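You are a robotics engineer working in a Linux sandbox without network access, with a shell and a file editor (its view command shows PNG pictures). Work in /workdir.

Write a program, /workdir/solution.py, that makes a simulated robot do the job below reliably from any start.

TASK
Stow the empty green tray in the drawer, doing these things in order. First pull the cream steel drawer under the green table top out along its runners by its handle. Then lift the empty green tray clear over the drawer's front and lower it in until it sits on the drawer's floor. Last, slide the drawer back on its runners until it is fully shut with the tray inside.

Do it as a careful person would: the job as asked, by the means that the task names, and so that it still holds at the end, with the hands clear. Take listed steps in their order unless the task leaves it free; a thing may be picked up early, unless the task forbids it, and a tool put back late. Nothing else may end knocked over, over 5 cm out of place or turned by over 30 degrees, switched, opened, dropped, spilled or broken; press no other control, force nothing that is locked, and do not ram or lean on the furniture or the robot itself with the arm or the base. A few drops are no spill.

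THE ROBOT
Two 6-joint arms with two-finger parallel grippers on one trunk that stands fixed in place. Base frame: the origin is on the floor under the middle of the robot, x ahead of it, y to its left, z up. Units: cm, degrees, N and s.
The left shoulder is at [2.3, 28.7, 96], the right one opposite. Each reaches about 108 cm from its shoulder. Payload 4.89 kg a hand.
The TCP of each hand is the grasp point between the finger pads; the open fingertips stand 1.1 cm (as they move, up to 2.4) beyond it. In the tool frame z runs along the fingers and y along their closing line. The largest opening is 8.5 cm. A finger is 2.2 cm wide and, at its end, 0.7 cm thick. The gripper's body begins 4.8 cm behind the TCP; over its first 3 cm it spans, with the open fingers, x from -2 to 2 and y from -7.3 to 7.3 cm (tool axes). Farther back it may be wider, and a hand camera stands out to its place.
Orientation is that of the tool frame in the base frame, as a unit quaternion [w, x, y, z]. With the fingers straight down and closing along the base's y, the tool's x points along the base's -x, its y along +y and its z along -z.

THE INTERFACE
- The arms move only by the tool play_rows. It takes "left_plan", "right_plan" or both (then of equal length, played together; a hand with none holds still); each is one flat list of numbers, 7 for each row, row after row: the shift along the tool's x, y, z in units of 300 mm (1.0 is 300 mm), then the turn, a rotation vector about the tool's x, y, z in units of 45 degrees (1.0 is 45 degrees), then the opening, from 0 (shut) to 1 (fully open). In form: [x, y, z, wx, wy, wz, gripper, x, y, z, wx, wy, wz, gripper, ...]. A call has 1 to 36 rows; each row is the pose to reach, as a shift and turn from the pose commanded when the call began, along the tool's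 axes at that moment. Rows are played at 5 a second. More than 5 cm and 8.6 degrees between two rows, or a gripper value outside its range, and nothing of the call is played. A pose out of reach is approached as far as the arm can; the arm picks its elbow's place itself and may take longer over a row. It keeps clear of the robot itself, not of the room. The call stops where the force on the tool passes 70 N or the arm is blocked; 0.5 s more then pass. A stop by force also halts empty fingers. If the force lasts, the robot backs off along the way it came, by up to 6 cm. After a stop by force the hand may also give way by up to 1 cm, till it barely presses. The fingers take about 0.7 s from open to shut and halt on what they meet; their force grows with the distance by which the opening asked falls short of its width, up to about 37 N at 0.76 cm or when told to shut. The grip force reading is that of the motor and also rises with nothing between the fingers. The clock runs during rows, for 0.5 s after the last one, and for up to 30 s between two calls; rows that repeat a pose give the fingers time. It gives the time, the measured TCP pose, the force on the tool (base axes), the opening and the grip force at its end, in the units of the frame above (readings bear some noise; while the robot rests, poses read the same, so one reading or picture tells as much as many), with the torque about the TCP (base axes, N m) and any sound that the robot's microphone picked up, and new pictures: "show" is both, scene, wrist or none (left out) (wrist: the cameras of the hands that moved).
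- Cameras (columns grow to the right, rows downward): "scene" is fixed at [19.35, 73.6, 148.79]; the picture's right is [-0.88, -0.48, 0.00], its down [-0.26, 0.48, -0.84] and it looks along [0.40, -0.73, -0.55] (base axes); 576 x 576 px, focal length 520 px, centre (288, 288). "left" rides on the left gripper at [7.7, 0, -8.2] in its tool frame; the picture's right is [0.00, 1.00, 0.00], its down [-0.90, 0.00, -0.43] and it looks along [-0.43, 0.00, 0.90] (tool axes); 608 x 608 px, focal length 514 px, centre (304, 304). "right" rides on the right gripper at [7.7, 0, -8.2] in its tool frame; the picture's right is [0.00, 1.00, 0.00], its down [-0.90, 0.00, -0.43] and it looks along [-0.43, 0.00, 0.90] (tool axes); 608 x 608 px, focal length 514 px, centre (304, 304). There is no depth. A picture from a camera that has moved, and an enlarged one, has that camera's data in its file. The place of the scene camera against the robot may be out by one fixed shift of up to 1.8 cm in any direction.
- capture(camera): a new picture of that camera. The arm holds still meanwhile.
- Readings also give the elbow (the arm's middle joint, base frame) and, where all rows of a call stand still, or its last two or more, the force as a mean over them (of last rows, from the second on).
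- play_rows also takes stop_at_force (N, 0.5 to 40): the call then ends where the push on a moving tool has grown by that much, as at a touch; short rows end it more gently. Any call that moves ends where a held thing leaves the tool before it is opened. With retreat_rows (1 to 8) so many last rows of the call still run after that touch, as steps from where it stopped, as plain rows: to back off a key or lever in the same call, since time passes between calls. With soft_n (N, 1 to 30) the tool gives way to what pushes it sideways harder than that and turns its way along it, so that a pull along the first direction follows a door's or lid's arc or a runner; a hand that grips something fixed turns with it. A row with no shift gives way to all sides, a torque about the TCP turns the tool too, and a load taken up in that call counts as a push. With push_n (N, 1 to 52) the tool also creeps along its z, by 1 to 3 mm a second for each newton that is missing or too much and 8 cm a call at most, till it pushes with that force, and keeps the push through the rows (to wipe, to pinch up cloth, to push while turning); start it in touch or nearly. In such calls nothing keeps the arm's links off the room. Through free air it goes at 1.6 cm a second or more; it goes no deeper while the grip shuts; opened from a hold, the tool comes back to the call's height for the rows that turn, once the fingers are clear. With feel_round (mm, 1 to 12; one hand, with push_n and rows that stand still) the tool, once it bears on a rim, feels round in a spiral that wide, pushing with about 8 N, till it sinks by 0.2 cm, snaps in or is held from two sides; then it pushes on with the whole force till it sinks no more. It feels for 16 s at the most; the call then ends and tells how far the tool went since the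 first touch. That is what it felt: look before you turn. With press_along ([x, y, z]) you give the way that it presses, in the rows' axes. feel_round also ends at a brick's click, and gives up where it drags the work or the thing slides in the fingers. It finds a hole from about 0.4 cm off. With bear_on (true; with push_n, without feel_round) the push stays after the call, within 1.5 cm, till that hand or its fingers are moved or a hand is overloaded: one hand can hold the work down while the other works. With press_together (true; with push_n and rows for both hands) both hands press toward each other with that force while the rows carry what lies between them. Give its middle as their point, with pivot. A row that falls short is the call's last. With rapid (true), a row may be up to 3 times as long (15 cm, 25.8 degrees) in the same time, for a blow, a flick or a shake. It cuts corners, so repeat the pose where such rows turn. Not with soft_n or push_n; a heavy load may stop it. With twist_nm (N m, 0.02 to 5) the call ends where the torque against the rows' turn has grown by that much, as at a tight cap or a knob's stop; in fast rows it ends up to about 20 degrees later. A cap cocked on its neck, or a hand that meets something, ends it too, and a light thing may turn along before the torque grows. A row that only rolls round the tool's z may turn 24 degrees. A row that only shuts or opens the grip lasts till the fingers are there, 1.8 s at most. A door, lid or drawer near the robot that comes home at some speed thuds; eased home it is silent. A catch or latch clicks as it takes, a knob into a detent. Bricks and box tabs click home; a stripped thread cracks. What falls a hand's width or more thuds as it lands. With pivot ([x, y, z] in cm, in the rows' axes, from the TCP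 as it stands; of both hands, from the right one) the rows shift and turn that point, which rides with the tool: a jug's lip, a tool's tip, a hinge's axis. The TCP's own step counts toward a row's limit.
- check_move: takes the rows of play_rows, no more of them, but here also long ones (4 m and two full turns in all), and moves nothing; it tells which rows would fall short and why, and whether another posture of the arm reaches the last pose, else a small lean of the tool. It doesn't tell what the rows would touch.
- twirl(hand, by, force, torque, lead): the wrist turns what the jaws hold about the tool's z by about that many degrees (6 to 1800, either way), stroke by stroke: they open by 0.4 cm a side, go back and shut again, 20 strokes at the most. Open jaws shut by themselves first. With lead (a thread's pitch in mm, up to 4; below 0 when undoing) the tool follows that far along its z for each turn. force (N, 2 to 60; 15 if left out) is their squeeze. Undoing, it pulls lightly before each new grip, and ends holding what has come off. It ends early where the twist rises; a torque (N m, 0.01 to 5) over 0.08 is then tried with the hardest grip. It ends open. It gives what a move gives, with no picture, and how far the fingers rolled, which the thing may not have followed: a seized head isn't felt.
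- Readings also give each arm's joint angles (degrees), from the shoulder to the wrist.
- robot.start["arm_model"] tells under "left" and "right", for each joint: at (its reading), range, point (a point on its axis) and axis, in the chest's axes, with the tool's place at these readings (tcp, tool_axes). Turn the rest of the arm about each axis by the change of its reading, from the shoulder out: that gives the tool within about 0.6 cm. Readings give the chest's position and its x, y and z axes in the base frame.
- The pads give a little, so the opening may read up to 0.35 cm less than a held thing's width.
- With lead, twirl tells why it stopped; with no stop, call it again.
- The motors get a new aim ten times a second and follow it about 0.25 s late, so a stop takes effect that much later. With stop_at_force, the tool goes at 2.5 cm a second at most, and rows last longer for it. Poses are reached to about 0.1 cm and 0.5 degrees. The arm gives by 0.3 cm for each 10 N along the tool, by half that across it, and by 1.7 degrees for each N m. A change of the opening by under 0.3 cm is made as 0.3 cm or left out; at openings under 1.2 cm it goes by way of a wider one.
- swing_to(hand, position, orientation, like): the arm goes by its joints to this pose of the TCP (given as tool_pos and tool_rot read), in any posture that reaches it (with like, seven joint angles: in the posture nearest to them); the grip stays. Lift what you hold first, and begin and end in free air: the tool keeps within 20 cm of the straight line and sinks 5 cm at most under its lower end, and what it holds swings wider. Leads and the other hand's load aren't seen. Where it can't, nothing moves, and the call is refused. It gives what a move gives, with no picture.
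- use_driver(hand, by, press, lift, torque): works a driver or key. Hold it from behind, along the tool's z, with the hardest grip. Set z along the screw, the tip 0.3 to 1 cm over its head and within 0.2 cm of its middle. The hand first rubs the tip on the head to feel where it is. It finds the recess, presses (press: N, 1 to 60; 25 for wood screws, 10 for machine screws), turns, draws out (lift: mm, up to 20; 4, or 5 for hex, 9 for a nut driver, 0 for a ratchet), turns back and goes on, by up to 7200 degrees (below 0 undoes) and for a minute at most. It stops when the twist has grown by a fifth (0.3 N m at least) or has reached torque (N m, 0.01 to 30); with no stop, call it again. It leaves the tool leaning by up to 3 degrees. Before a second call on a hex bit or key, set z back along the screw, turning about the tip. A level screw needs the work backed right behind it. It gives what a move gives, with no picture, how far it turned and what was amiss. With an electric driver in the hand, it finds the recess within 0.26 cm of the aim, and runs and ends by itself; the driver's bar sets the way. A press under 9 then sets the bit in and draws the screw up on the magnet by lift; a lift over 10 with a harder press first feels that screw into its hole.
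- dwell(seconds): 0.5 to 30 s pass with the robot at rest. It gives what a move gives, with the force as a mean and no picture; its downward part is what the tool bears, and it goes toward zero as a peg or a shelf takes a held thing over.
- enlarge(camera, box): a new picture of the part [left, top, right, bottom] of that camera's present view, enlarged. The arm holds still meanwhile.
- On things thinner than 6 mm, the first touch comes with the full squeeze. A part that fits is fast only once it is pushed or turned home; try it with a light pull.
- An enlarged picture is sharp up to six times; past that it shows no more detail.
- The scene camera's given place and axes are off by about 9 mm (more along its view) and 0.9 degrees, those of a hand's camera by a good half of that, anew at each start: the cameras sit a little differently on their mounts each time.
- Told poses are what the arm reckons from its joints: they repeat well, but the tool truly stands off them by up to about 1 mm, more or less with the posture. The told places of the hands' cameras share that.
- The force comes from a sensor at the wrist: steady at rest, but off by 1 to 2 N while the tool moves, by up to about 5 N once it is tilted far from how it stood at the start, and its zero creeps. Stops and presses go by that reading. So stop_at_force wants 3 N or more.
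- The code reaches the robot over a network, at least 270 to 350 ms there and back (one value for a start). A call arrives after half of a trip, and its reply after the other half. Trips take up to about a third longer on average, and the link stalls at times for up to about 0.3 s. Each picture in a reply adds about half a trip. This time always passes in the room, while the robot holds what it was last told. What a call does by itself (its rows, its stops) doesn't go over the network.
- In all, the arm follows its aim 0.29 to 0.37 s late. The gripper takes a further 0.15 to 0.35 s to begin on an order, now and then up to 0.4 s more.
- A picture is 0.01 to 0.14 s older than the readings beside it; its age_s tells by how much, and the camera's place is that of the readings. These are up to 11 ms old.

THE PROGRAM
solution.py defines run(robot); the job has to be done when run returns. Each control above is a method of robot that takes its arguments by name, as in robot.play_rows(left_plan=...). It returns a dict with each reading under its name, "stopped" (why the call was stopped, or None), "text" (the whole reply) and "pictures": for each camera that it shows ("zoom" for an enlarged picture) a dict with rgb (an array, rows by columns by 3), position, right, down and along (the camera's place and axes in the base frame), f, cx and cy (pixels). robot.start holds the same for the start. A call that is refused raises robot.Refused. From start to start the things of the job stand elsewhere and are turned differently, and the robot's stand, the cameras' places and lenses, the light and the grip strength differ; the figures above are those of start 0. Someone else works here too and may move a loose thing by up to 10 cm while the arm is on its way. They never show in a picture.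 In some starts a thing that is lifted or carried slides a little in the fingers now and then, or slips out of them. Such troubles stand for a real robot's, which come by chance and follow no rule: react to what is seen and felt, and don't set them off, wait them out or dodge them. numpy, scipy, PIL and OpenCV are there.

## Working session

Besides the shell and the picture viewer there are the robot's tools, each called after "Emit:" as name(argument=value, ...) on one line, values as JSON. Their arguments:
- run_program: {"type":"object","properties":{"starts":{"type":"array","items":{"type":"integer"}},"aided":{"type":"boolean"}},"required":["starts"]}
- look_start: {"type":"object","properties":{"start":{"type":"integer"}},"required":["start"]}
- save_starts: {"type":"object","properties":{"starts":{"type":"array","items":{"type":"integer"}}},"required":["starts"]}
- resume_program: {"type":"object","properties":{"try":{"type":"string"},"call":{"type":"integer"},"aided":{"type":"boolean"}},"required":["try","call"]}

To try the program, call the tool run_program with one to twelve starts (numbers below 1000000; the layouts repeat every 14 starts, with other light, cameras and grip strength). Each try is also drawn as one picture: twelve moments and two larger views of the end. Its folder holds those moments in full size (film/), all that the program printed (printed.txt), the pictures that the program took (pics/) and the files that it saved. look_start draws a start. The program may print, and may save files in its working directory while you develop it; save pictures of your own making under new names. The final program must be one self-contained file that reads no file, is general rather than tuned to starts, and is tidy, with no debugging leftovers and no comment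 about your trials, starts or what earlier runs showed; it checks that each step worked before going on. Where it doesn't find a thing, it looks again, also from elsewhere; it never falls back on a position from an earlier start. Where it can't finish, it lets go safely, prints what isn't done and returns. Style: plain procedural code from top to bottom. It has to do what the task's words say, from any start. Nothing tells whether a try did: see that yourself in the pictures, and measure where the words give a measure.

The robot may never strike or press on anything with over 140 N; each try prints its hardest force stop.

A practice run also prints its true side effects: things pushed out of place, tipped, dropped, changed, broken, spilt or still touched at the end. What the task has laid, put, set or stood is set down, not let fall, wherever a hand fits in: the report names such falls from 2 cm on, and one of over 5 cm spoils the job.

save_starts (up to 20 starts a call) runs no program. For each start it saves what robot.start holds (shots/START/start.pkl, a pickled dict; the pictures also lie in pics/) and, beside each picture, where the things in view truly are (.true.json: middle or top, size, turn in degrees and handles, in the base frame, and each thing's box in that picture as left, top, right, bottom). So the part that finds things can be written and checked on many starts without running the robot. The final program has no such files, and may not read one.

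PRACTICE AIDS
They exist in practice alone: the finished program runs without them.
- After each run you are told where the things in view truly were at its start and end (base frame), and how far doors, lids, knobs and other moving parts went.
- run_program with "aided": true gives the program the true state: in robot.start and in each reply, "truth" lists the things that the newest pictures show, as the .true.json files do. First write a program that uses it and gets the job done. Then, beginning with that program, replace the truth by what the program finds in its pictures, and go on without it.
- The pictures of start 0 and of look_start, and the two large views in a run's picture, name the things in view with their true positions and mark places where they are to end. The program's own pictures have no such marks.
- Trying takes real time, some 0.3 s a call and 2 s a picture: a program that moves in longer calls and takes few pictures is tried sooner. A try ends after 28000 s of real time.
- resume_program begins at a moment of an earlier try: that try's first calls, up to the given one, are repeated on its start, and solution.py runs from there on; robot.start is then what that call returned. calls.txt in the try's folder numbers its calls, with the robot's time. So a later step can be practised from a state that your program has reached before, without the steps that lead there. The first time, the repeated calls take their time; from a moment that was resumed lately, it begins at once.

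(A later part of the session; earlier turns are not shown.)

Emit:
run_program(starts=[14,15,16,17,18,19,20,22,23,30,31,32], aided=true)

```text
start 14: the program ran to its end; ended at 36 s after 20 calls; force stops 0; side effects: mould table drawer1 is still touched; picture: runs/006_start14/film.png
truly, at the start (base frame, cm): moulding table tool drawer middle [90.5, -21.0, 64.9], slid to 0.0 (shut 0.0, open 36.0); nozzle tray middle [92.1, 22.8, 82.2], turned 62.0 degrees; scrap housing middle [88.0, -27.1, 82.2], turned -90.0 degrees
truly, at the end (base frame, cm): moulding table tool drawer middle [90.4, -21.0, 64.9], slid to 0.11 (shut 0.0, open 36.0); nozzle tray middle [92.1, 22.8, 82.2], turned 62.0 degrees; scrap housing middle [88.0, -27.1, 82.2], turned -90.0 degrees; scrap housing middle [88.0, -13.1, 82.2], turned -90.0 degrees; scrap tray middle [92.0, -20.0, 83.0], turned -90.0 degrees; scrap housing middle [96.0, -27.1, 82.2], turned -90.0 degrees; scrap housing middle [96.0, -13.1, 82.2], turned -90.0 degrees
truly, parts that move: moulding table tool drawer slides from 0 (shut) to 360 (open) mm: 0 at the start, 0 to 25.1 on the way, 1.1 at the end
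left to [ 70.  20. 112.] at [70.02, 19.94, 112.05] F [-0.2, -0.2, -1.0] T [0.03, -0.06, 0.0] w 8.52 0.0 q [8.4, 15.9, 0.0, 80.0, 110.8, 92.1, 8.0] stop None t 2.0
left to [ 85.2  22.8 111.7] at [85.16, 22.83, 111.6] F [0.1, -0.7, 0.0] T [0.11, 0.03, 0.01] w 8.52 0.0 q [4.2, 45.0, 0.0, 32.1, 82.1, 90.2, 4.1] stop None t 4.7
left to [ 55.  35. 110.] at [55.01, 34.95, 110.08] F [0.8, -0.7, 0.1] T [0.1, 0.11, 0.01] w 8.52 0.1 q [-7.5, -1.9, 0.0, 98.1, 96.5, 90.1, -7.2] stop None t 8.1
right to [ 48. -22. 112.] at [47.98, -21.99, 112.03] F [0.2, -0.9, -0.4] T [0.15, 0.02, 0.0] w 8.52 0.0 q [8.8, -6.3, 0.0, 99.3, 93.1, 90.1, 8.7] stop None t 10.8
right to [ 66. -22. 102.] at [66.01, -22.05, 101.85] F [-0.2, -0.4, -0.4] T [0.04, -0.03, -0.01] w 8.52 0.1 q [6.2, 19.3, 0.0, 85.4, 104.3, 90.0, 6.6] stop None t 13.4
right to [ 57.6 -21.   81.6] at [57.54, -21.0, 81.64] F [1.0, -2.2, 1.2] T [0.3, 0.17, 0.1] w 8.52 0.0 q [9.6, 23.7, 0.0, 126.2, 169.8, 93.1, 8.8] stop None t 16.3
right to [ 54.2 -21.   71.6] at [54.31, -20.97, 71.62] F [2.5, -4.9, 2.1] T [0.47, 0.43, 0.48] w 8.52 0.1 q [13.1, 55.0, 0.0, 135.0, 234.3, 99.2, 9.5] stop None t 18.6
right to [ 62.1 -14.6  72.4] at [62.08, -14.55, 72.45] F [4.7, -6.8, 3.0] T [0.81, 0.57, 0.04] w 4.24 0.0 q [32.4, 55.8, 0.0, 102.7, 170.7, 146.6, -47.2] stop None t 22.8
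right to [ 67.1 -20.6  67.4] at [67.1, -20.57, 67.31] F [5.3, -6.3, 3.4] T [0.8, 0.67, -0.03] w 4.24 0.1 q [24.8, 64.4, 0.0, 98.4, 184.3, 144.0, -58.7] stop None t 28.0
right to [ 64.1 -20.6  67.4] at [64.63, -20.58, 67.41] F [22.7, -5.0, 4.8] T [0.87, 0.59, 0.4] w 1.16 38.0 q [25.9, 63.6, 0.0, 102.2, 187.4, 144.4, -58.2] stop None t 33.6
right to [ 68.1 -20.6  67.4] at [67.09, -20.57, 67.39] F [-13.1, -7.7, 8.5] T [0.69, 0.72, -0.04] w 1.16 37.3 q [24.9, 64.6, 0.0, 98.1, 183.8, 144.6, -58.9] stop None t 36.1

start 15: the program ran to its end; ended at 36 s after 20 calls; force stops 0; side effects: mould table drawer1 is still touched; picture: runs/006_start15/film.png
truly, at the start (base frame, cm): moulding table tool drawer middle [90.5, -21.0, 64.9], slid to 0.0 (shut 0.0, open 36.0); nozzle tray middle [87.4, 22.8, 82.2], turned -80.0 degrees; scrap housing middle [88.0, -27.1, 82.2], turned -90.0 degrees
truly, at the end (base frame, cm): moulding table tool drawer middle [90.5, -21.0, 64.9], slid to -0.0 (shut 0.0, open 36.0); nozzle tray middle [87.4, 22.8, 82.2], turned -80.0 degrees; scrap tray middle [92.0, -20.0, 83.0], turned -90.0 degrees
truly, parts that move: moulding table tool drawer slides from 0 (shut) to 360 (open) mm: 0 at the start, 0 to 25.5 on the way, -0 at the end
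left to [ 70.  20. 112.] at [70.02, 19.99, 112.04] F [-0.6, 0.4, 0.3] T [-0.05, -0.08, 0.01] w 8.51 0.0 q [8.3, 16.0, 0.0, 79.9, 110.7, 92.1, 8.0] stop None t 2.0
left to [ 80.5  22.8 111.7] at [80.41, 22.79, 111.56] F [-0.5, -0.1, 0.1] T [0.01, -0.08, 0.01] w 8.51 0.0 q [4.5, 35.5, 0.0, 48.3, 88.8, 90.2, 4.4] stop None t 4.5
left to [ 55.  35. 110.] at [54.97, 34.97, 110.02] F [0.0, -0.8, -0.5] T [0.13, 0.01, 0.0] w 8.51 0.0 q [-7.5, -2.0, 0.0, 98.3, 96.7, 90.1, -7.4] stop None t 7.8
right to [ 48. -22. 112.] at [47.97, -22.0, 111.98] F [0.2, -0.3, 0.2] T [0.06, 0.01, -0.01] w 8.51 0.1 q [8.8, -6.3, 0.0, 99.3, 93.1, 90.1, 8.8] stop None t 10.0
right to [ 66. -22. 102.] at [66.01, -22.03, 101.99] F [-0.1, 0.1, -0.3] T [0.0, -0.03, -0.01] w 8.51 0.0 q [6.1, 19.1, 0.0, 85.6, 104.6, 89.9, 6.2] stop None t 12.7
right to [ 57.6 -21.   81.6] at [57.54, -21.01, 81.55] F [1.0, -1.2, 0.3] T [0.15, 0.16, 0.08] w 8.51 0.1 q [9.7, 23.9, 0.0, 126.2, 169.9, 93.4, 9.2] stop None t 15.5
right to [ 54.2 -21.   71.6] at [54.27, -20.98, 71.63] F [1.3, -2.2, 0.7] T [0.2, 0.2, 0.27] w 8.51 0.1 q [13.1, 54.8, 0.0, 135.1, 233.8, 99.3, 9.4] stop None t 17.8
right to [ 62.1 -14.6  72.4] at [62.02, -14.58, 72.43] F [1.0, -2.9, -1.9] T [0.05, -0.16, 0.14] w 4.22 0.1 q [32.3, 55.7, 0.0, 102.9, 170.7, 146.3, -46.8] stop None t 22.2
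right to [ 67.1 -20.6  67.4] at [67.22, -20.56, 67.38] F [0.7, -2.5, -1.3] T [0.07, -0.13, 0.13] w 4.22 0.0 q [24.8, 64.6, 0.0, 98.2, 184.8, 144.2, -59.2] stop None t 27.4
right to [ 64.2 -20.6  67.4] at [64.64, -20.55, 67.42] F [16.5, -1.1, -1.5] T [0.32, -0.14, 0.26] w 1.15 25.8 q [25.8, 63.6, 0.0, 102.3, 187.8, 144.3, -58.3] stop None t 33.5
right to [ 68.1 -20.6  67.4] at [67.24, -20.54, 67.38] F [-14.1, -4.1, -0.6] T [-0.03, -0.12, -0.18] w 1.15 25.9 q [24.9, 64.7, 0.0, 97.8, 183.9, 144.7, -58.8] stop None t 36.1

start 16: the program ran to its end; ended at 36 s after 20 calls; force stops 0; side effects: mould table drawer1 is still touched; picture: runs/006_start16/film.png
truly, at the start (base frame, cm): moulding table tool drawer middle [100.5, -21.0, 64.9], slid to 0.0 (shut 0.0, open 36.0); nozzle tray middle [102.9, 22.2, 82.2], turned -118.0 degrees
truly, at the end (base frame, cm): moulding table tool drawer middle [100.5, -21.0, 64.9], slid to -0.0 (shut 0.0, open 36.0); nozzle tray middle [102.9, 22.2, 82.2], turned -118.0 degrees; scrap housing middle [98.0, -27.1, 82.2], turned -90.0 degrees; scrap housing middle [98.0, -13.1, 82.2], turned -90.0 degrees; scrap tray middle [102.0, -20.0, 83.0], turned -90.0 degrees; scrap housing middle [106.0, -27.1, 82.2], turned -90.0 degrees; scrap housing middle [106.0, -13.1, 82.2], turned -90.0 degrees
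truly, parts that move: moulding table tool drawer slides from 0 (shut) to 360 (open) mm: 0 at the start, 0 to 26 on the way, -0 at the end
left to [ 70.  20. 112.] at [70.01, 20.03, 112.02] F [-1.1, -0.2, 0.2] T [0.0, -0.12, 0.01] w 8.53 0.0 q [8.2, 15.8, 0.0, 80.1, 111.0, 92.0, 8.0] stop None t 1.8
left to [ 96.   22.2 111.7] at [89.77, 21.72, 111.69] F [-1.1, -0.9, -0.1] T [0.11, -0.13, 0.03] w 8.53 0.1 q [4.9, 59.3, 0.0, 5.6, 72.5, 90.7, 4.8] stop None t 4.9
left to [ 55.  35. 110.] at [54.94, 35.02, 110.05] F [0.3, -0.1, 0.2] T [0.02, 0.04, 0.0] w 8.53 0.0 q [-7.6, -1.9, 0.0, 98.1, 96.3, 90.0, -7.8] stop None t 8.6
right to [ 48. -22. 112.] at [47.96, -21.93, 112.0] F [0.3, 0.0, -0.1] T [-0.04, 0.03, 0.0] w 8.53 0.0 q [8.9, -6.2, 0.0, 99.2, 93.1, 90.2, 9.0] stop None t 10.8
right to [ 66. -22. 102.] at [65.99, -22.04, 101.94] F [-0.5, -0.7, 0.5] T [0.06, -0.08, 0.01] w 8.53 0.1 q [6.1, 19.2, 0.0, 85.6, 104.6, 90.0, 6.2] stop None t 13.4
right to [ 67.6 -21.   81.6] at [67.53, -20.92, 81.65] F [0.2, -1.0, -0.4] T [0.11, 0.03, 0.04] w 8.53 0.1 q [8.0, 31.8, 0.0, 110.8, 162.5, 92.6, 7.5] stop None t 16.1
right to [ 64.2 -21.   71.6] at [64.25, -20.97, 71.57] F [0.1, -1.5, 0.3] T [0.14, 0.1, 0.17] w 8.53 0.0 q [10.1, 54.4, 0.0, 122.0, 221.0, 97.0, 7.3] stop None t 18.3
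right to [ 72.1 -14.6  72.4] at [72.19, -14.55, 72.38] F [0.8, -4.2, -0.7] T [0.21, 0.07, 0.28] w 4.24 0.0 q [27.7, 61.8, 0.0, 87.3, 167.2, 145.3, -54.9] stop None t 22.6
right to [ 77.1 -20.6  67.4] at [77.1, -20.54, 67.37] F [0.9, -3.7, 0.2] T [0.24, 0.15, 0.25] w 4.24 0.1 q [21.4, 70.1, 0.0, 81.6, 178.4, 142.8, -64.9] stop None t 27.7
right to [ 74.2 -20.6  67.4] at [74.52, -20.62, 67.37] F [16.8, -4.1, 0.1] T [0.26, 0.24, 0.72] w 1.15 43.8 q [22.1, 68.5, 0.0, 86.5, 181.4, 142.9, -64.0] stop None t 33.3
right to [ 78.  -20.6  67.4] at [77.17, -20.6, 67.37] F [-15.3, -6.8, 1.2] T [0.0, 0.1, 0.23] w 1.15 44.0 q [21.3, 70.2, 0.0, 81.3, 177.6, 143.1, -64.5] stop None t 35.8

start 17: the program ran to its end; ended at 38 s after 20 calls; force stops 0; side effects: mould table drawer1 is still touched; picture: runs/006_start17/film.png
truly, at the start (base frame, cm): moulding table tool drawer middle [100.5, -26.0, 64.9], slid to 0.0 (shut 0.0, open 36.0); nozzle tray middle [103.5, 14.4, 82.2], turned 38.0 degrees
truly, at the end (base frame, cm): moulding table tool drawer middle [100.5, -26.0, 64.9], slid to -0.0 (shut 0.0, open 36.0); nozzle tray middle [103.5, 14.4, 82.2], turned 38.0 degrees; scrap housing middle [98.0, -32.1, 82.2], turned -90.0 degrees; scrap housing middle [98.0, -18.1, 82.2], turned -90.0 degrees; scrap tray middle [102.0, -25.0, 83.0], turned -90.0 degrees; scrap housing middle [106.0, -32.1, 82.2], turned -90.0 degrees; scrap housing middle [106.0, -18.1, 82.2], turned -90.0 degrees
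truly, parts that move: moulding table tool drawer slides from 0 (shut) to 360 (open) mm: 0 at the start, 0 to 26.6 on the way, -0 at the end
left to [ 70.  20. 112.] at [70.03, 20.04, 111.99] F [-2.0, 0.4, -1.0] T [-0.07, -0.3, -0.03] w 8.53 0.1 q [8.3, 15.9, 0.0, 80.1, 110.9, 92.1, 7.9] stop None t 2.1
left to [ 96.6  14.4 111.7] at [88.51, 16.1, 111.64] F [-1.4, 0.7, -0.7] T [-0.11, -0.19, -0.03] w 8.53 0.0 q [8.8, 59.9, 0.0, 4.6, 72.7, 91.1, 8.7] stop None t 5.3
left to [ 55.  35. 110.] at [54.86, 34.92, 110.16] F [0.4, -0.5, 0.1] T [0.07, 0.07, 0.01] w 8.53 0.1 q [-7.5, -2.1, 0.0, 98.2, 96.3, 90.0, -7.5] stop None t 9.3
right to [ 48. -22. 112.] at [47.95, -22.01, 112.02] F [-0.4, -0.5, 0.4] T [0.07, -0.07, 0.01] w 8.53 0.1 q [8.8, -6.3, 0.0, 99.3, 93.1, 90.1, 8.7] stop None t 12.1
right to [ 66. -22. 102.] at [66.02, -21.97, 101.9] F [0.1, -0.5, 0.0] T [0.07, -0.02, 0.01] w 8.53 0.1 q [6.2, 19.2, 0.0, 85.6, 104.6, 90.0, 6.2] stop None t 14.9
right to [ 67.6 -26.   81.6] at [67.51, -26.01, 81.65] F [0.2, 0.5, -0.1] T [-0.07, -0.03, 0.0] w 8.53 0.2 q [2.7, 30.4, 0.0, 113.6, 164.0, 90.8, 2.8] stop None t 17.6
right to [ 64.2 -26.   71.6] at [64.33, -25.92, 71.6] F [0.0, 1.4, -0.2] T [-0.11, -0.06, -0.08] w 8.53 0.0 q [3.7, 54.3, 0.0, 124.9, 224.1, 92.8, 2.7] stop None t 20.1
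right to [ 72.1 -19.6  72.4] at [72.0, -19.59, 72.37] F [0.5, 2.8, -0.7] T [-0.27, -0.06, -0.21] w 4.25 0.1 q [23.8, 60.9, 0.0, 92.7, 177.2, 143.7, -61.2] stop None t 24.4
right to [ 77.1 -25.6  67.4] at [77.17, -25.61, 67.4] F [0.2, 2.6, -0.4] T [-0.24, -0.02, -0.15] w 4.25 0.0 q [17.2, 69.5, 0.0, 85.6, 186.3, 140.7, -70.8] stop None t 29.7
right to [ 74.2 -25.6  67.4] at [74.49, -25.57, 67.42] F [12.0, 2.9, -1.5] T [-0.23, -0.08, -0.05] w 1.16 20.2 q [17.8, 68.1, 0.0, 90.5, 189.5, 140.7, -70.2] stop None t 35.6
right to [ 78.  -25.6  67.4] at [77.21, -25.57, 67.37] F [-16.2, 1.0, 0.1] T [-0.36, -0.06, -0.31] w 1.16 20.0 q [17.3, 69.6, 0.0, 85.1, 185.2, 141.2, -70.3] stop None t 38.0

start 18: the program ran to its end; ended at 40 s after 20 calls; force stops 0; side effects: mould table drawer1 is still touched; picture: runs/006_start18/film.png
truly, at the start (base frame, cm): moulding table tool drawer middle [95.5, -26.0, 64.9], slid to 0.0 (shut 0.0, open 36.0); nozzle tray middle [96.2, 15.0, 82.2], turned -121.0 degrees
truly, at the end (base frame, cm): moulding table tool drawer middle [95.5, -26.0, 64.9], slid to -0.0 (shut 0.0, open 36.0); nozzle tray middle [96.2, 15.0, 82.2], turned -121.0 degrees; scrap housing middle [93.0, -32.1, 82.2], turned -90.0 degrees; scrap housing middle [93.0, -18.1, 82.2], turned -90.0 degrees; scrap tray middle [97.0, -25.0, 83.0], turned -90.0 degrees; scrap housing middle [101.0, -32.1, 82.2], turned -90.0 degrees; scrap housing middle [101.0, -18.1, 82.2], turned -90.0 degrees
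truly, parts that move: moulding table tool drawer slides from 0 (shut) to 360 (open) mm: 0 at the start, 0 to 25.9 on the way, -0 at the end
left to [ 70.  20. 112.] at [70.07, 20.02, 111.99] F [-0.1, 0.5, -0.1] T [-0.09, -0.03, -0.02] w 8.53 0.0 q [8.3, 16.0, 0.0, 79.9, 110.8, 92.2, 7.9] stop None t 2.7
left to [ 89.3  15.  111.7] at [87.25, 15.53, 111.61] F [-0.2, 0.2, -0.2] T [-0.03, -0.03, -0.01] w 8.53 0.0 q [9.3, 61.2, 0.0, 1.3, 68.5, 91.1, 9.5] stop None t 5.8
left to [ 55.  35. 110.] at [55.01, 35.11, 109.88] F [-0.2, -0.2, -0.1] T [0.04, -0.04, 0.0] w 8.53 0.0 q [-7.9, -2.0, 0.0, 98.5, 96.9, 89.5, -7.8] stop None t 9.8
right to [ 48. -22. 112.] at [47.93, -21.98, 111.97] F [0.7, -0.4, 0.4] T [0.07, 0.09, -0.02] w 8.53 0.0 q [8.8, -6.3, 0.0, 99.3, 93.0, 90.2, 8.8] stop None t 12.1
right to [ 66. -22. 102.] at [66.04, -22.01, 101.94] F [-0.4, 0.1, 0.8] T [-0.03, -0.06, 0.0] w 8.53 0.1 q [6.2, 19.2, 0.0, 85.5, 104.5, 90.0, 6.2] stop None t 15.0
right to [ 62.6 -26.   81.6] at [62.58, -25.95, 81.64] F [1.3, 0.2, 0.7] T [-0.04, 0.22, 0.0] w 8.53 0.1 q [3.0, 26.2, 0.0, 121.6, 167.9, 90.8, 2.8] stop None t 18.1
right to [ 59.2 -26.   71.6] at [59.37, -25.91, 71.61] F [1.2, 0.3, 1.9] T [-0.04, 0.31, -0.04] w 8.53 0.0 q [4.3, 54.7, 0.0, 131.8, 231.5, 93.2, 3.1] stop None t 20.6
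right to [ 67.1 -19.6  72.4] at [67.08, -19.61, 72.49] F [1.6, 2.3, 0.5] T [-0.13, 0.12, -0.36] w 4.29 0.0 q [25.7, 58.1, 0.0, 100.6, 179.8, 144.5, -58.3] stop None t 25.1
right to [ 72.1 -25.6  67.4] at [72.09, -25.54, 67.32] F [1.6, 2.7, 0.6] T [-0.14, 0.13, -0.38] w 4.29 0.0 q [18.6, 67.0, 0.0, 94.3, 191.0, 141.4, -68.8] stop None t 30.6
right to [ 69.1 -25.5  67.4] at [69.53, -25.56, 67.38] F [16.4, 4.5, 3.7] T [-0.11, 0.21, -0.15] w 1.16 25.0 q [19.4, 65.9, 0.0, 98.6, 194.0, 141.5, -67.9] stop None t 36.8
right to [ 73.  -25.6  67.4] at [72.14, -25.54, 67.37] F [-13.5, 1.6, 4.7] T [-0.45, 0.15, -0.49] w 1.16 24.5 q [18.7, 67.1, 0.0, 93.8, 190.0, 142.0, -68.2] stop None t 39.6

start 19: the program ran to its end; ended at 37 s after 20 calls; force stops 0; side effects: mould table drawer1 is still touched; picture: runs/006_start19/film.png
truly, at the start (base frame, cm): moulding table tool drawer middle [95.5, -16.0, 64.9], slid to 0.0 (shut 0.0, open 36.0); nozzle tray middle [96.1, 25.0, 82.2], turned 144.0 degrees; scrap housing middle [93.0, -22.1, 82.2], turned -90.0 degrees; scrap tray middle [97.0, -15.0, 83.0], turned -90.0 degrees; scrap housing middle [93.0, -8.1, 82.2], turned -90.0 degrees; scrap housing middle [101.0, -22.1, 82.2], turned -90.0 degrees
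truly, at the end (base frame, cm): moulding table tool drawer middle [95.5, -16.0, 64.9], slid to -0.0 (shut 0.0, open 36.0); nozzle tray middle [96.1, 25.0, 82.2], turned 144.0 degrees; scrap housing middle [93.0, -22.1, 82.2], turned -90.0 degrees; scrap housing middle [93.0, -8.1, 82.2], turned -90.0 degrees; scrap tray middle [97.0, -15.0, 83.0], turned -90.0 degrees; scrap housing middle [101.0, -22.1, 82.2], turned -90.0 degrees; scrap housing middle [101.0, -8.1, 82.2], turned -90.0 degrees
truly, parts that move: moulding table tool drawer slides from 0 (shut) to 360 (open) mm: 0 at the start, 0 to 25.3 on the way, -0 at the end
left to [ 70.  20. 112.] at [69.99, 19.97, 112.03] F [-1.2, 0.4, -0.2] T [-0.07, -0.19, -0.03] w 8.52 0.1 q [8.3, 15.9, 0.0, 79.9, 110.5, 92.1, 8.1] stop None t 2.1
left to [ 89.2  25.  111.7] at [89.24, 24.98, 111.65] F [-0.5, -0.1, 0.2] T [0.02, -0.04, -0.01] w 8.52 0.0 q [2.5, 59.7, 0.0, 3.8, 68.7, 90.1, 2.5] stop None t 5.1
left to [ 55.  35. 110.] at [54.92, 34.98, 110.01] F [0.0, 0.1, 0.2] T [-0.02, 0.01, -0.01] w 8.52 0.1 q [-7.5, -2.0, 0.0, 98.4, 96.6, 90.0, -7.7] stop None t 8.9
right to [ 48. -22. 112.] at [47.94, -21.94, 111.98] F [0.5, -0.3, 0.7] T [0.04, 0.08, 0.0] w 8.52 0.1 q [8.8, -6.3, 0.0, 99.3, 93.1, 90.1, 8.9] stop None t 11.3
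right to [ 66. -22. 102.] at [66.07, -22.02, 101.94] F [-0.4, -0.2, 0.0] T [0.04, -0.05, 0.0] w 8.52 0.1 q [6.2, 19.3, 0.0, 85.4, 104.5, 90.0, 6.2] stop None t 14.0
right to [ 62.6 -16.   81.6] at [62.58, -15.93, 81.61] F [0.4, 0.1, -0.5] T [0.01, 0.04, -0.01] w 8.52 0.0 q [14.3, 29.7, 0.0, 115.0, 164.4, 95.0, 13.4] stop None t 16.9
right to [ 59.2 -16.   71.6] at [59.23, -16.0, 71.62] F [0.9, 0.8, -0.8] T [-0.04, 0.06, -0.1] w 8.52 0.1 q [18.1, 53.8, 0.0, 124.9, 222.1, 102.4, 13.1] stop None t 19.2
right to [67.1 -9.6 72.4] at [67.09, -9.55, 72.4] F [-0.6, 1.9, 0.0] T [-0.11, -0.03, -0.09] w 4.24 0.0 q [33.7, 59.7, 0.0, 89.6, 159.2, 146.8, -44.6] stop None t 23.5
right to [ 72.1 -15.6  67.4] at [72.14, -15.55, 67.43] F [-0.7, 1.7, 0.8] T [-0.02, 0.01, -0.09] w 4.24 0.0 q [27.0, 67.6, 0.0, 85.8, 173.0, 145.0, -56.2] stop None t 28.7
right to [ 69.1 -15.5  67.4] at [69.56, -15.53, 67.37] F [10.9, 3.7, 0.7] T [0.14, -0.02, 0.05] w 1.16 24.3 q [28.0, 66.1, 0.0, 90.3, 175.4, 145.0, -54.9] stop None t 34.5
right to [ 73.1 -15.5  67.4] at [72.1, -15.55, 67.36] F [-18.7, 0.8, 0.3] T [-0.22, -0.01, -0.33] w 1.16 24.1 q [27.0, 67.6, 0.0, 85.5, 171.9, 145.2, -55.6] stop None t 36.8

start 20: the program ran to its end; ended at 35 s after 20 calls; force stops 0; side effects: mould table drawer1 is still touched; picture: runs/006_start20/film.png
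truly, at the start (base frame, cm): moulding table tool drawer middle [100.5, -21.0, 64.9], slid to 0.0 (shut 0.0, open 36.0); nozzle tray middle [97.9, 17.8, 82.2], turned 11.0 degrees; scrap housing middle [98.0, -27.1, 82.2], turned -90.0 degrees
truly, at the end (base frame, cm): moulding table tool drawer middle [100.5, -21.0, 64.9], slid to -0.0 (shut 0.0, open 36.0); nozzle tray middle [97.9, 17.8, 82.2], turned 11.0 degrees; scrap housing middle [98.0, -27.1, 82.2], turned -90.0 degrees; scrap housing middle [98.0, -13.1, 82.2], turned -90.0 degrees; scrap tray middle [102.0, -20.0, 83.0], turned -90.0 degrees; scrap housing middle [106.0, -27.1, 82.2], turned -90.0 degrees; scrap housing middle [106.0, -13.1, 82.2], turned -90.0 degrees
truly, parts that move: moulding table tool drawer slides from 0 (shut) to 360 (open) mm: 0 at the start, 0 to 25.1 on the way, -0 at the end
left to [ 70.  20. 112.] at [70.03, 19.96, 111.98] F [0.2, -0.3, -1.1] T [0.01, 0.0, -0.04] w 8.51 0.1 q [8.3, 15.9, 0.0, 80.0, 110.8, 91.9, 8.0] stop None t 1.6
left to [ 91.   17.8 111.7] at [88.26, 18.16, 111.67] F [-0.4, -0.1, -1.1] T [0.02, -0.06, -0.01] w 8.51 0.1 q [7.4, 60.4, 0.0, 3.0, 69.8, 90.9, 7.4] stop None t 4.5
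left to [ 55.  35. 110.] at [54.92, 34.95, 110.01] F [-0.4, 0.4, -0.4] T [-0.05, -0.04, 0.0] w 8.51 0.0 q [-7.4, -1.9, 0.0, 98.2, 96.5, 90.2, -7.5] stop None t 8.2
right to [ 48. -22. 112.] at [47.98, -21.99, 112.02] F [0.1, -0.3, -0.4] T [0.04, 0.02, 0.0] w 8.51 0.0 q [8.8, -6.3, 0.0, 99.2, 93.1, 90.1, 8.8] stop None t 10.4
right to [ 66. -22. 102.] at [65.99, -21.95, 101.9] F [-0.1, 0.0, -0.2] T [-0.01, -0.02, -0.02] w 8.51 0.0 q [6.3, 19.2, 0.0, 85.6, 104.6, 90.0, 6.2] stop None t 13.0
right to [ 67.6 -21.   81.6] at [67.56, -21.01, 81.65] F [0.9, 1.1, -1.1] T [-0.15, 0.07, -0.05] w 8.51 0.0 q [7.9, 31.9, 0.0, 110.9, 162.9, 92.5, 7.4] stop None t 15.7
right to [ 64.2 -21.   71.6] at [64.28, -21.0, 71.58] F [2.0, 1.9, -2.6] T [-0.21, -0.06, -0.16] w 8.51 0.1 q [10.1, 54.2, 0.0, 121.9, 220.4, 97.1, 7.1] stop None t 18.0
right to [ 72.1 -14.6  72.4] at [72.06, -14.58, 72.42] F [1.2, -0.1, -4.1] T [-0.39, -0.21, -0.09] w 4.28 0.0 q [27.7, 61.7, 0.0, 87.6, 167.2, 145.3, -54.3] stop None t 22.2
right to [ 77.1 -20.6  67.4] at [77.19, -20.6, 67.38] F [1.2, 0.0, -4.0] T [-0.39, -0.18, -0.11] w 4.28 0.1 q [21.2, 70.1, 0.0, 81.6, 178.6, 142.6, -65.2] stop None t 27.4
right to [ 74.1 -20.6  67.4] at [74.61, -20.59, 67.36] F [16.5, 1.8, -4.4] T [-0.44, -0.21, -0.28] w 1.15 40.4 q [22.0, 68.5, 0.0, 86.5, 181.4, 142.7, -64.2] stop None t 32.9
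right to [ 78.1 -20.6  67.4] at [77.16, -20.56, 67.34] F [-17.5, -1.5, -4.1] T [-0.52, -0.18, -0.52] w 1.15 40.7 q [21.3, 70.1, 0.0, 81.4, 177.7, 142.9, -64.7] stop None t 35.3

start 22: the program ran to its end; ended at 37 s after 20 calls; force stops 0; side effects: mould table drawer1 is still touched; picture: runs/006_start22/film.png
truly, at the start (base frame, cm): moulding table tool drawer middle [95.5, -26.0, 64.9], slid to 0.0 (shut 0.0, open 36.0); nozzle tray middle [98.1, 17.8, 82.2], turned 45.0 degrees; scrap housing middle [93.0, -32.1, 82.2], turned -90.0 degrees
truly, at the end (base frame, cm): moulding table tool drawer middle [95.5, -26.0, 64.9], slid to -0.0 (shut 0.0, open 36.0); nozzle tray middle [98.1, 17.8, 82.2], turned 45.0 degrees; scrap housing middle [93.0, -32.1, 82.2], turned -90.0 degrees; scrap housing middle [93.0, -18.1, 82.2], turned -90.0 degrees; scrap tray middle [97.0, -25.0, 83.0], turned -90.0 degrees; scrap housing middle [101.0, -32.1, 82.2], turned -90.0 degrees; scrap housing middle [101.0, -18.1, 82.2], turned -90.0 degrees
truly, parts that move: moulding table tool drawer slides from 0 (shut) to 360 (open) mm: 0 at the start, 0 to 28.2 on the way, -0 at the end
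left to [ 70.  20. 112.] at [70.06, 19.97, 112.04] F [-0.4, -0.2, 0.5] T [0.02, -0.05, -0.02] w 8.52 0.0 q [8.2, 16.0, 0.0, 79.7, 110.5, 91.8, 7.8] stop None t 2.4
left to [ 91.2  17.8 111.7] at [88.26, 18.2, 111.63] F [-0.1, -0.3, 0.6] T [0.04, -0.02, 0.0] w 8.52 0.2 q [7.4, 58.3, 0.0, 7.3, 72.3, 91.0, 7.5] stop None t 5.6
left to [ 55.  35. 110.] at [55.03, 35.0, 110.16] F [0.7, -0.2, 0.6] T [0.06, 0.1, 0.01] w 8.52 0.1 q [-7.6, -1.9, 0.0, 97.9, 96.2, 89.9, -7.6] stop None t 9.5
right to [ 48. -22. 112.] at [47.91, -21.98, 111.94] F [-0.2, 0.3, -0.5] T [-0.05, -0.02, 0.0] w 8.52 0.1 q [8.8, -6.4, 0.0, 99.5, 93.3, 90.1, 8.8] stop None t 11.5
right to [ 66. -22. 102.] at [66.05, -22.03, 101.96] F [-0.2, 0.1, 0.1] T [-0.03, -0.01, 0.01] w 8.52 0.2 q [6.1, 19.3, 0.0, 85.3, 104.3, 90.0, 6.2] stop None t 14.2
right to [ 62.6 -26.   81.6] at [62.59, -26.07, 81.56] F [0.0, 0.7, -0.9] T [-0.08, -0.06, -0.01] w 8.52 0.2 q [3.0, 26.3, 0.0, 121.6, 168.0, 91.1, 2.8] stop None t 17.1
right to [ 59.2 -26.   71.6] at [59.3, -25.93, 71.7] F [1.0, 0.7, -1.0] T [-0.05, -0.05, -0.05] w 8.52 0.1 q [4.0, 54.5, 0.0, 132.0, 231.5, 92.7, 3.0] stop None t 19.5
right to [ 67.1 -19.6  72.4] at [67.05, -19.64, 72.35] F [-1.2, 1.0, -0.6] T [-0.12, -0.15, 0.04] w 4.32 0.1 q [25.7, 58.3, 0.0, 100.4, 179.6, 144.8, -58.1] stop None t 23.8
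right to [ 72.1 -25.6  67.4] at [72.17, -25.48, 67.33] F [-0.2, 1.3, -1.2] T [-0.19, -0.1, -0.09] w 4.32 0.0 q [18.6, 66.9, 0.0, 94.1, 190.4, 141.4, -68.4] stop None t 28.9
right to [ 69.2 -25.5  67.4] at [69.38, -25.5, 67.37] F [8.8, 1.4, -0.2] T [-0.03, 0.04, -0.01] w 1.16 20.7 q [19.5, 65.7, 0.0, 98.8, 193.6, 141.5, -67.7] stop None t 34.5
right to [ 72.9 -25.5  67.4] at [72.24, -25.49, 67.36] F [-14.3, -0.6, 1.6] T [-0.21, -0.07, -0.22] w 1.16 20.6 q [18.7, 67.0, 0.0, 93.8, 189.8, 141.7, -68.2] stop None t 37.1

start 23: the program ran to its end; ended at 37 s after 20 calls; force stops 0; side effects: mould table drawer1 is still touched; picture: runs/006_start23/film.png
truly, at the start (base frame, cm): moulding table tool drawer middle [100.5, -21.0, 64.9], slid to 0.0 (shut 0.0, open 36.0); nozzle tray middle [100.3, 16.6, 82.2], turned -37.0 degrees
truly, at the end (base frame, cm): moulding table tool drawer middle [100.5, -21.0, 64.9], slid to -0.0 (shut 0.0, open 36.0); nozzle tray middle [100.3, 16.6, 82.2], turned -37.0 degrees; scrap housing middle [98.0, -27.1, 82.2], turned -90.0 degrees; scrap housing middle [98.0, -13.1, 82.2], turned -90.0 degrees; scrap tray middle [102.0, -20.0, 83.0], turned -90.0 degrees; scrap housing middle [106.0, -27.1, 82.2], turned -90.0 degrees; scrap housing middle [106.0, -13.1, 82.2], turned -90.0 degrees
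truly, parts that move: moulding table tool drawer slides from 0 (shut) to 360 (open) mm: 0 at the start, 0 to 24.5 on the way, -0 at the end
left to [ 70.  20. 112.] at [70.01, 20.04, 112.02] F [-1.5, -0.7, -0.4] T [0.1, -0.2, 0.0] w 8.5 0.1 q [8.3, 16.0, 0.0, 79.9, 110.7, 92.1, 8.0] stop None t 1.9
left to [ 93.4  16.6 111.7] at [88.47, 17.23, 111.62] F [-0.8, -0.7, -0.6] T [0.1, -0.14, 0.0] w 8.5 0.0 q [8.1, 60.2, 0.0, 3.8, 71.3, 91.2, 8.0] stop None t 4.7
left to [ 55.  35. 110.] at [54.95, 35.1, 110.08] F [-0.4, -0.1, -0.3] T [0.01, -0.06, -0.02] w 8.5 0.0 q [-7.8, -2.0, 0.0, 98.1, 96.3, 89.8, -7.9] stop None t 8.6
right to [ 48. -22. 112.] at [48.01, -21.98, 112.05] F [0.4, 0.2, -0.1] T [-0.02, 0.05, 0.01] w 8.5 0.1 q [8.9, -6.1, 0.0, 99.1, 93.0, 90.2, 8.7] stop None t 10.8
right to [ 66. -22. 102.] at [66.05, -22.11, 101.94] F [-0.9, 0.4, 0.4] T [-0.04, -0.13, 0.01] w 8.5 0.0 q [6.1, 19.2, 0.0, 85.5, 104.5, 90.1, 6.4] stop None t 13.5
right to [ 67.6 -21.   81.6] at [67.59, -20.83, 81.55] F [0.4, -0.8, -0.4] T [0.06, 0.06, 0.06] w 8.5 0.0 q [8.1, 32.0, 0.0, 110.7, 162.7, 92.6, 7.7] stop None t 16.3
right to [ 64.2 -21.   71.6] at [64.23, -21.02, 71.69] F [1.4, -0.9, -2.0] T [-0.02, 0.04, 0.1] w 8.5 0.0 q [10.1, 54.1, 0.0, 122.1, 220.8, 97.0, 7.2] stop None t 18.6
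right to [ 72.1 -14.6  72.4] at [72.07, -14.58, 72.42] F [1.6, -1.0, 0.4] T [0.01, 0.27, -0.11] w 4.25 0.1 q [27.7, 61.8, 0.0, 87.8, 168.3, 145.2, -55.2] stop None t 22.9
right to [ 77.1 -20.6  67.4] at [77.16, -20.61, 67.32] F [1.7, -1.6, 0.5] T [0.08, 0.3, -0.07] w 4.25 0.1 q [21.3, 70.1, 0.0, 81.4, 177.8, 142.9, -64.4] stop None t 28.1
right to [ 74.1 -20.6  67.3] at [74.62, -20.6, 67.28] F [20.0, 0.3, 1.3] T [0.11, 0.36, -0.12] w 1.17 38.9 q [22.0, 68.6, 0.0, 86.2, 181.1, 142.9, -64.0] stop None t 34.0
right to [ 78.1 -20.6  67.3] at [77.14, -20.58, 67.27] F [-18.4, -4.6, 1.0] T [-0.01, 0.23, 0.03] w 1.17 39.0 q [21.4, 70.2, 0.0, 81.2, 177.2, 143.2, -64.4] stop None t 36.4

start 30: the program ran to its end; ended at 36 s after 20 calls; force stops 0; side effects: mould table drawer1 is still touched; picture: runs/006_start30/film.png
truly, at the start (base frame, cm): moulding table tool drawer middle [100.5, -21.0, 64.9], slid to 0.0 (shut 0.0, open 36.0); nozzle tray middle [102.9, 22.2, 82.2], turned -118.0 degrees
truly, at the end (base frame, cm): moulding table tool drawer middle [100.5, -21.0, 64.9], slid to -0.0 (shut 0.0, open 36.0); nozzle tray middle [102.9, 22.2, 82.2], turned -118.0 degrees; scrap housing middle [98.0, -27.1, 82.2], turned -90.0 degrees; scrap housing middle [98.0, -13.1, 82.2], turned -90.0 degrees; scrap tray middle [102.0, -20.0, 83.0], turned -90.0 degrees; scrap housing middle [106.0, -27.1, 82.2], turned -90.0 degrees; scrap housing middle [106.0, -13.1, 82.2], turned -90.0 degrees
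truly, parts that move: moulding table tool drawer slides from 0 (shut) to 360 (open) mm: 0 at the start, 0 to 27.3 on the way, -0 at the end
left to [ 70.  20. 112.] at [70.04, 19.96, 112.0] F [-0.3, 0.3, 0.6] T [-0.09, -0.01, -0.02] w 8.51 0.0 q [8.3, 15.9, 0.0, 80.1, 110.9, 91.9, 7.8] stop None t 2.0
left to [ 96.   22.2 111.7] at [89.77, 21.74, 111.64] F [-0.1, 0.1, 0.3] T [-0.02, 0.01, -0.01] w 8.51 0.0 q [4.8, 60.5, 0.0, 3.1, 71.1, 90.7, 5.0] stop None t 5.0
left to [ 55.  35. 110.] at [54.97, 35.09, 110.03] F [-0.2, -0.1, -0.1] T [0.01, -0.02, 0.02] w 8.51 0.1 q [-7.7, -2.1, 0.0, 98.4, 96.7, 90.0, -7.6] stop None t 8.7
right to [ 48. -22. 112.] at [47.95, -21.94, 112.03] F [0.2, -0.5, -0.8] T [0.09, 0.02, 0.01] w 8.51 0.0 q [8.9, -6.4, 0.0, 99.4, 93.2, 90.1, 8.7] stop None t 10.6
right to [ 66. -22. 102.] at [66.04, -22.08, 101.95] F [-0.7, 0.0, 0.2] T [0.0, -0.11, 0.0] w 8.51 0.0 q [6.1, 19.2, 0.0, 85.5, 104.6, 90.0, 6.4] stop None t 13.2
right to [ 67.6 -21.   81.6] at [67.5, -20.93, 81.55] F [-1.7, -0.1, 2.6] T [0.01, -0.06, 0.0] w 8.51 0.1 q [8.0, 31.9, 0.0, 110.8, 162.5, 92.5, 7.8] stop None t 15.8
right to [ 64.2 -21.   71.6] at [64.2, -21.04, 71.69] F [-2.0, -0.7, 5.4] T [0.07, 0.42, 0.06] w 8.51 0.0 q [10.2, 53.9, 0.0, 122.0, 220.0, 97.2, 7.3] stop None t 18.0
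right to [ 72.1 -14.6  72.4] at [72.05, -14.58, 72.39] F [-3.1, -2.5, 4.3] T [0.57, 0.16, 0.44] w 4.32 0.0 q [27.7, 61.8, 0.0, 87.8, 168.6, 145.0, -55.3] stop None t 22.2
right to [ 77.1 -20.6  67.4] at [77.11, -20.56, 67.36] F [-3.3, -2.7, 4.7] T [0.65, 0.21, 0.48] w 4.32 0.0 q [21.3, 70.0, 0.0, 81.6, 178.0, 142.7, -64.4] stop None t 27.4
right to [ 74.2 -20.6  67.4] at [74.45, -20.56, 67.43] F [5.8, -2.3, 6.0] T [0.74, 0.26, 0.72] w 1.16 43.2 q [22.2, 68.4, 0.0, 86.5, 181.0, 143.1, -63.8] stop None t 33.3
right to [ 78.  -20.6  67.4] at [77.22, -20.55, 67.41] F [-17.9, -4.5, 8.5] T [0.33, 0.28, 0.42] w 1.16 42.6 q [21.4, 70.1, 0.0, 81.2, 177.4, 143.1, -64.5] stop None t 35.8

start 31: the program ran to its end; ended at 37 s after 20 calls; force stops 0; side effects: mould table drawer1 is still touched; picture: runs/006_start31/film.png
truly, at the start (base frame, cm): moulding table tool drawer middle [100.5, -26.0, 64.9], slid to 0.0 (shut 0.0, open 36.0); nozzle tray middle [103.5, 14.4, 82.2], turned 38.0 degrees
truly, at the end (base frame, cm): moulding table tool drawer middle [100.5, -26.0, 64.9], slid to -0.0 (shut 0.0, open 36.0); nozzle tray middle [103.5, 14.4, 82.2], turned 38.0 degrees; scrap housing middle [98.0, -32.1, 82.2], turned -90.0 degrees; scrap housing middle [98.0, -18.1, 82.2], turned -90.0 degrees; scrap tray middle [102.0, -25.0, 83.0], turned -90.0 degrees; scrap housing middle [106.0, -32.1, 82.2], turned -90.0 degrees; scrap housing middle [106.0, -18.1, 82.2], turned -90.0 degrees
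truly, parts that move: moulding table tool drawer slides from 0 (shut) to 360 (open) mm: 0 at the start, 0 to 25.6 on the way, -0 at the end
left to [ 70.  20. 112.] at [69.99, 19.97, 112.02] F [0.6, 0.4, -1.0] T [-0.06, 0.02, 0.0] w 8.53 0.1 q [8.3, 16.0, 0.0, 79.9, 110.6, 91.9, 7.9] stop None t 2.0
left to [ 96.6  14.4 111.7] at [88.45, 16.11, 111.78] F [0.1, 0.5, -0.6] T [-0.1, 0.01, -0.01] w 8.53 0.0 q [8.9, 58.7, 0.0, 6.9, 74.1, 91.5, 8.7] stop None t 4.9
left to [ 55.  35. 110.] at [54.92, 34.9, 110.1] F [-0.1, 0.0, 0.2] T [0.0, 0.0, 0.01] w 8.53 0.1 q [-7.7, -1.8, 0.0, 97.9, 95.8, 89.5, -7.3] stop None t 8.6
right to [ 48. -22. 112.] at [47.87, -21.99, 111.98] F [0.2, -0.6, 0.1] T [0.09, 0.02, 0.0] w 8.53 0.0 q [8.8, -6.3, 0.0, 99.3, 93.1, 90.1, 8.8] stop None t 11.4
right to [ 66. -22. 102.] at [66.17, -21.97, 101.95] F [0.0, 0.1, 0.0] T [0.0, 0.01, -0.01] w 8.53 0.0 q [6.2, 19.4, 0.0, 85.3, 104.5, 90.0, 6.2] stop None t 14.0
right to [ 67.6 -26.   81.6] at [67.43, -25.96, 81.58] F [0.7, -2.0, 0.8] T [0.3, 0.14, 0.09] w 8.53 0.0 q [2.7, 30.4, 0.0, 113.7, 163.9, 90.8, 2.5] stop None t 16.7
right to [ 64.2 -26.   71.6] at [64.32, -25.97, 71.65] F [2.0, -3.7, 2.5] T [0.43, 0.47, 0.37] w 8.53 0.1 q [3.7, 54.2, 0.0, 125.0, 224.2, 92.7, 2.7] stop None t 18.9
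right to [ 72.1 -19.6  72.4] at [72.1, -19.55, 72.43] F [2.6, -2.1, 1.7] T [0.36, 0.32, -0.04] w 4.25 0.0 q [23.7, 60.9, 0.0, 92.7, 177.5, 143.5, -61.4] stop None t 23.2
right to [ 77.1 -25.6  67.4] at [77.1, -25.61, 67.36] F [2.5, -2.2, 1.7] T [0.36, 0.35, -0.03] w 4.25 0.1 q [17.2, 69.6, 0.0, 85.6, 186.5, 140.8, -71.0] stop None t 28.5
right to [ 74.1 -25.6  67.4] at [74.55, -25.62, 67.39] F [18.4, -1.6, 1.5] T [0.48, 0.28, 0.09] w 1.16 35.1 q [17.8, 68.1, 0.0, 90.4, 189.5, 140.7, -70.2] stop None t 34.4
right to [ 78.  -25.6  67.4] at [77.13, -25.61, 67.34] F [-14.3, -3.8, 4.2] T [0.3, 0.33, -0.09] w 1.16 35.0 q [17.3, 69.6, 0.0, 85.2, 185.1, 141.2, -70.4] stop None t 36.7

start 32: the program ran to its end; ended at 37 s after 20 calls; force stops 0; side effects: mould table drawer1 is still touched; picture: runs/006_start32/film.png
truly, at the start (base frame, cm): moulding table tool drawer middle [95.5, -26.0, 64.9], slid to 0.0 (shut 0.0, open 36.0); nozzle tray middle [96.2, 15.0, 82.2], turned -121.0 degrees
truly, at the end (base frame, cm): moulding table tool drawer middle [95.5, -26.0, 64.9], slid to -0.0 (shut 0.0, open 36.0); nozzle tray middle [96.2, 15.0, 82.2], turned -121.0 degrees; scrap housing middle [93.0, -32.1, 82.2], turned -90.0 degrees; scrap housing middle [93.0, -18.1, 82.2], turned -90.0 degrees; scrap tray middle [97.0, -25.0, 83.0], turned -90.0 degrees; scrap housing middle [101.0, -32.1, 82.2], turned -90.0 degrees; scrap housing middle [101.0, -18.1, 82.2], turned -90.0 degrees
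truly, parts that move: moulding table tool drawer slides from 0 (shut) to 360 (open) mm: 0 at the start, 0 to 25.2 on the way, -0 at the end
left to [ 70.  20. 112.] at [69.96, 20.0, 112.0] F [0.2, -0.4, 0.5] T [0.05, 0.04, 0.0] w 8.51 0.1 q [8.3, 16.0, 0.0, 79.8, 110.4, 92.2, 8.0] stop None t 2.1
left to [ 89.3  15.  111.7] at [87.31, 15.53, 111.73] F [0.0, -0.3, 0.3] T [0.03, 0.02, -0.01] w 8.51 0.0 q [9.3, 60.2, 0.0, 3.1, 69.7, 91.0, 9.2] stop None t 5.0
left to [ 55.  35. 110.] at [55.0, 34.92, 109.94] F [0.0, -0.7, 0.5] T [0.1, 0.01, 0.0] w 8.51 0.2 q [-7.6, -1.9, 0.0, 98.3, 96.6, 89.8, -7.5] stop None t 8.8
right to [ 48. -22. 112.] at [47.99, -22.02, 111.99] F [0.0, -0.1, 0.1] T [0.03, 0.0, 0.01] w 8.51 0.0 q [8.8, -6.2, 0.0, 99.2, 93.0, 90.1, 8.8] stop None t 11.2
right to [ 66. -22. 102.] at [66.04, -21.99, 101.99] F [-0.3, -0.3, 0.1] T [0.05, -0.04, 0.0] w 8.51 0.1 q [6.2, 19.2, 0.0, 85.5, 104.5, 90.0, 6.2] stop None t 13.9
right to [ 62.6 -26.   81.6] at [62.6, -25.96, 81.63] F [0.3, -1.1, 0.8] T [0.16, 0.05, 0.07] w 8.51 0.0 q [2.9, 26.2, 0.0, 121.6, 167.9, 90.7, 2.7] stop None t 16.7
right to [ 59.2 -26.   71.6] at [59.31, -26.05, 71.61] F [0.6, -1.7, 2.6] T [0.21, 0.28, 0.2] w 8.51 0.0 q [4.2, 54.7, 0.0, 131.9, 231.7, 93.3, 2.8] stop None t 19.2
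right to [ 67.1 -19.6  72.4] at [67.01, -19.53, 72.39] F [0.3, -1.1, 0.6] T [0.15, 0.04, 0.08] w 4.28 0.0 q [25.8, 58.1, 0.0, 100.5, 179.4, 144.5, -57.8] stop None t 23.5
right to [ 72.1 -25.6  67.4] at [72.15, -25.59, 67.4] F [0.0, -0.4, 0.6] T [0.11, 0.03, 0.06] w 4.28 0.1 q [18.6, 66.9, 0.0, 94.2, 190.6, 141.4, -68.6] stop None t 28.8
right to [ 69.1 -25.6  67.4] at [69.6, -25.59, 67.38] F [14.2, 2.2, 0.8] T [0.16, -0.03, 0.28] w 1.15 24.6 q [19.3, 65.8, 0.0, 98.6, 193.9, 141.3, -68.1] stop None t 34.6
right to [ 73.1 -25.6  67.4] at [72.15, -25.58, 67.36] F [-19.1, -0.2, 1.4] T [-0.07, 0.1, -0.14] w 1.15 25.0 q [18.7, 66.9, 0.0, 93.9, 189.7, 141.7, -68.3] stop None t 37.2
```

```bash
cd /workdir/runs; python3 - <<'E'
from PIL import Image
import pickle
fs=['t1','v1','v2','v3','v4','v5']
ss=[14,16,19,23,31]
W=320
im=Image.new('RGB',(W*6,W*len(ss)))
for j,s in enumerate(ss):
  for i,f in enumerate(fs): im.paste(Image.fromarray(pickle.load(open(f'006_start{s}/{f}.pkl','rb'))['pic']['rgb']).resize((W,W),Image.LANCZOS),(i*W,j*W))
im.save('/tmp/a.png')
E
```

```text
(no output)
```

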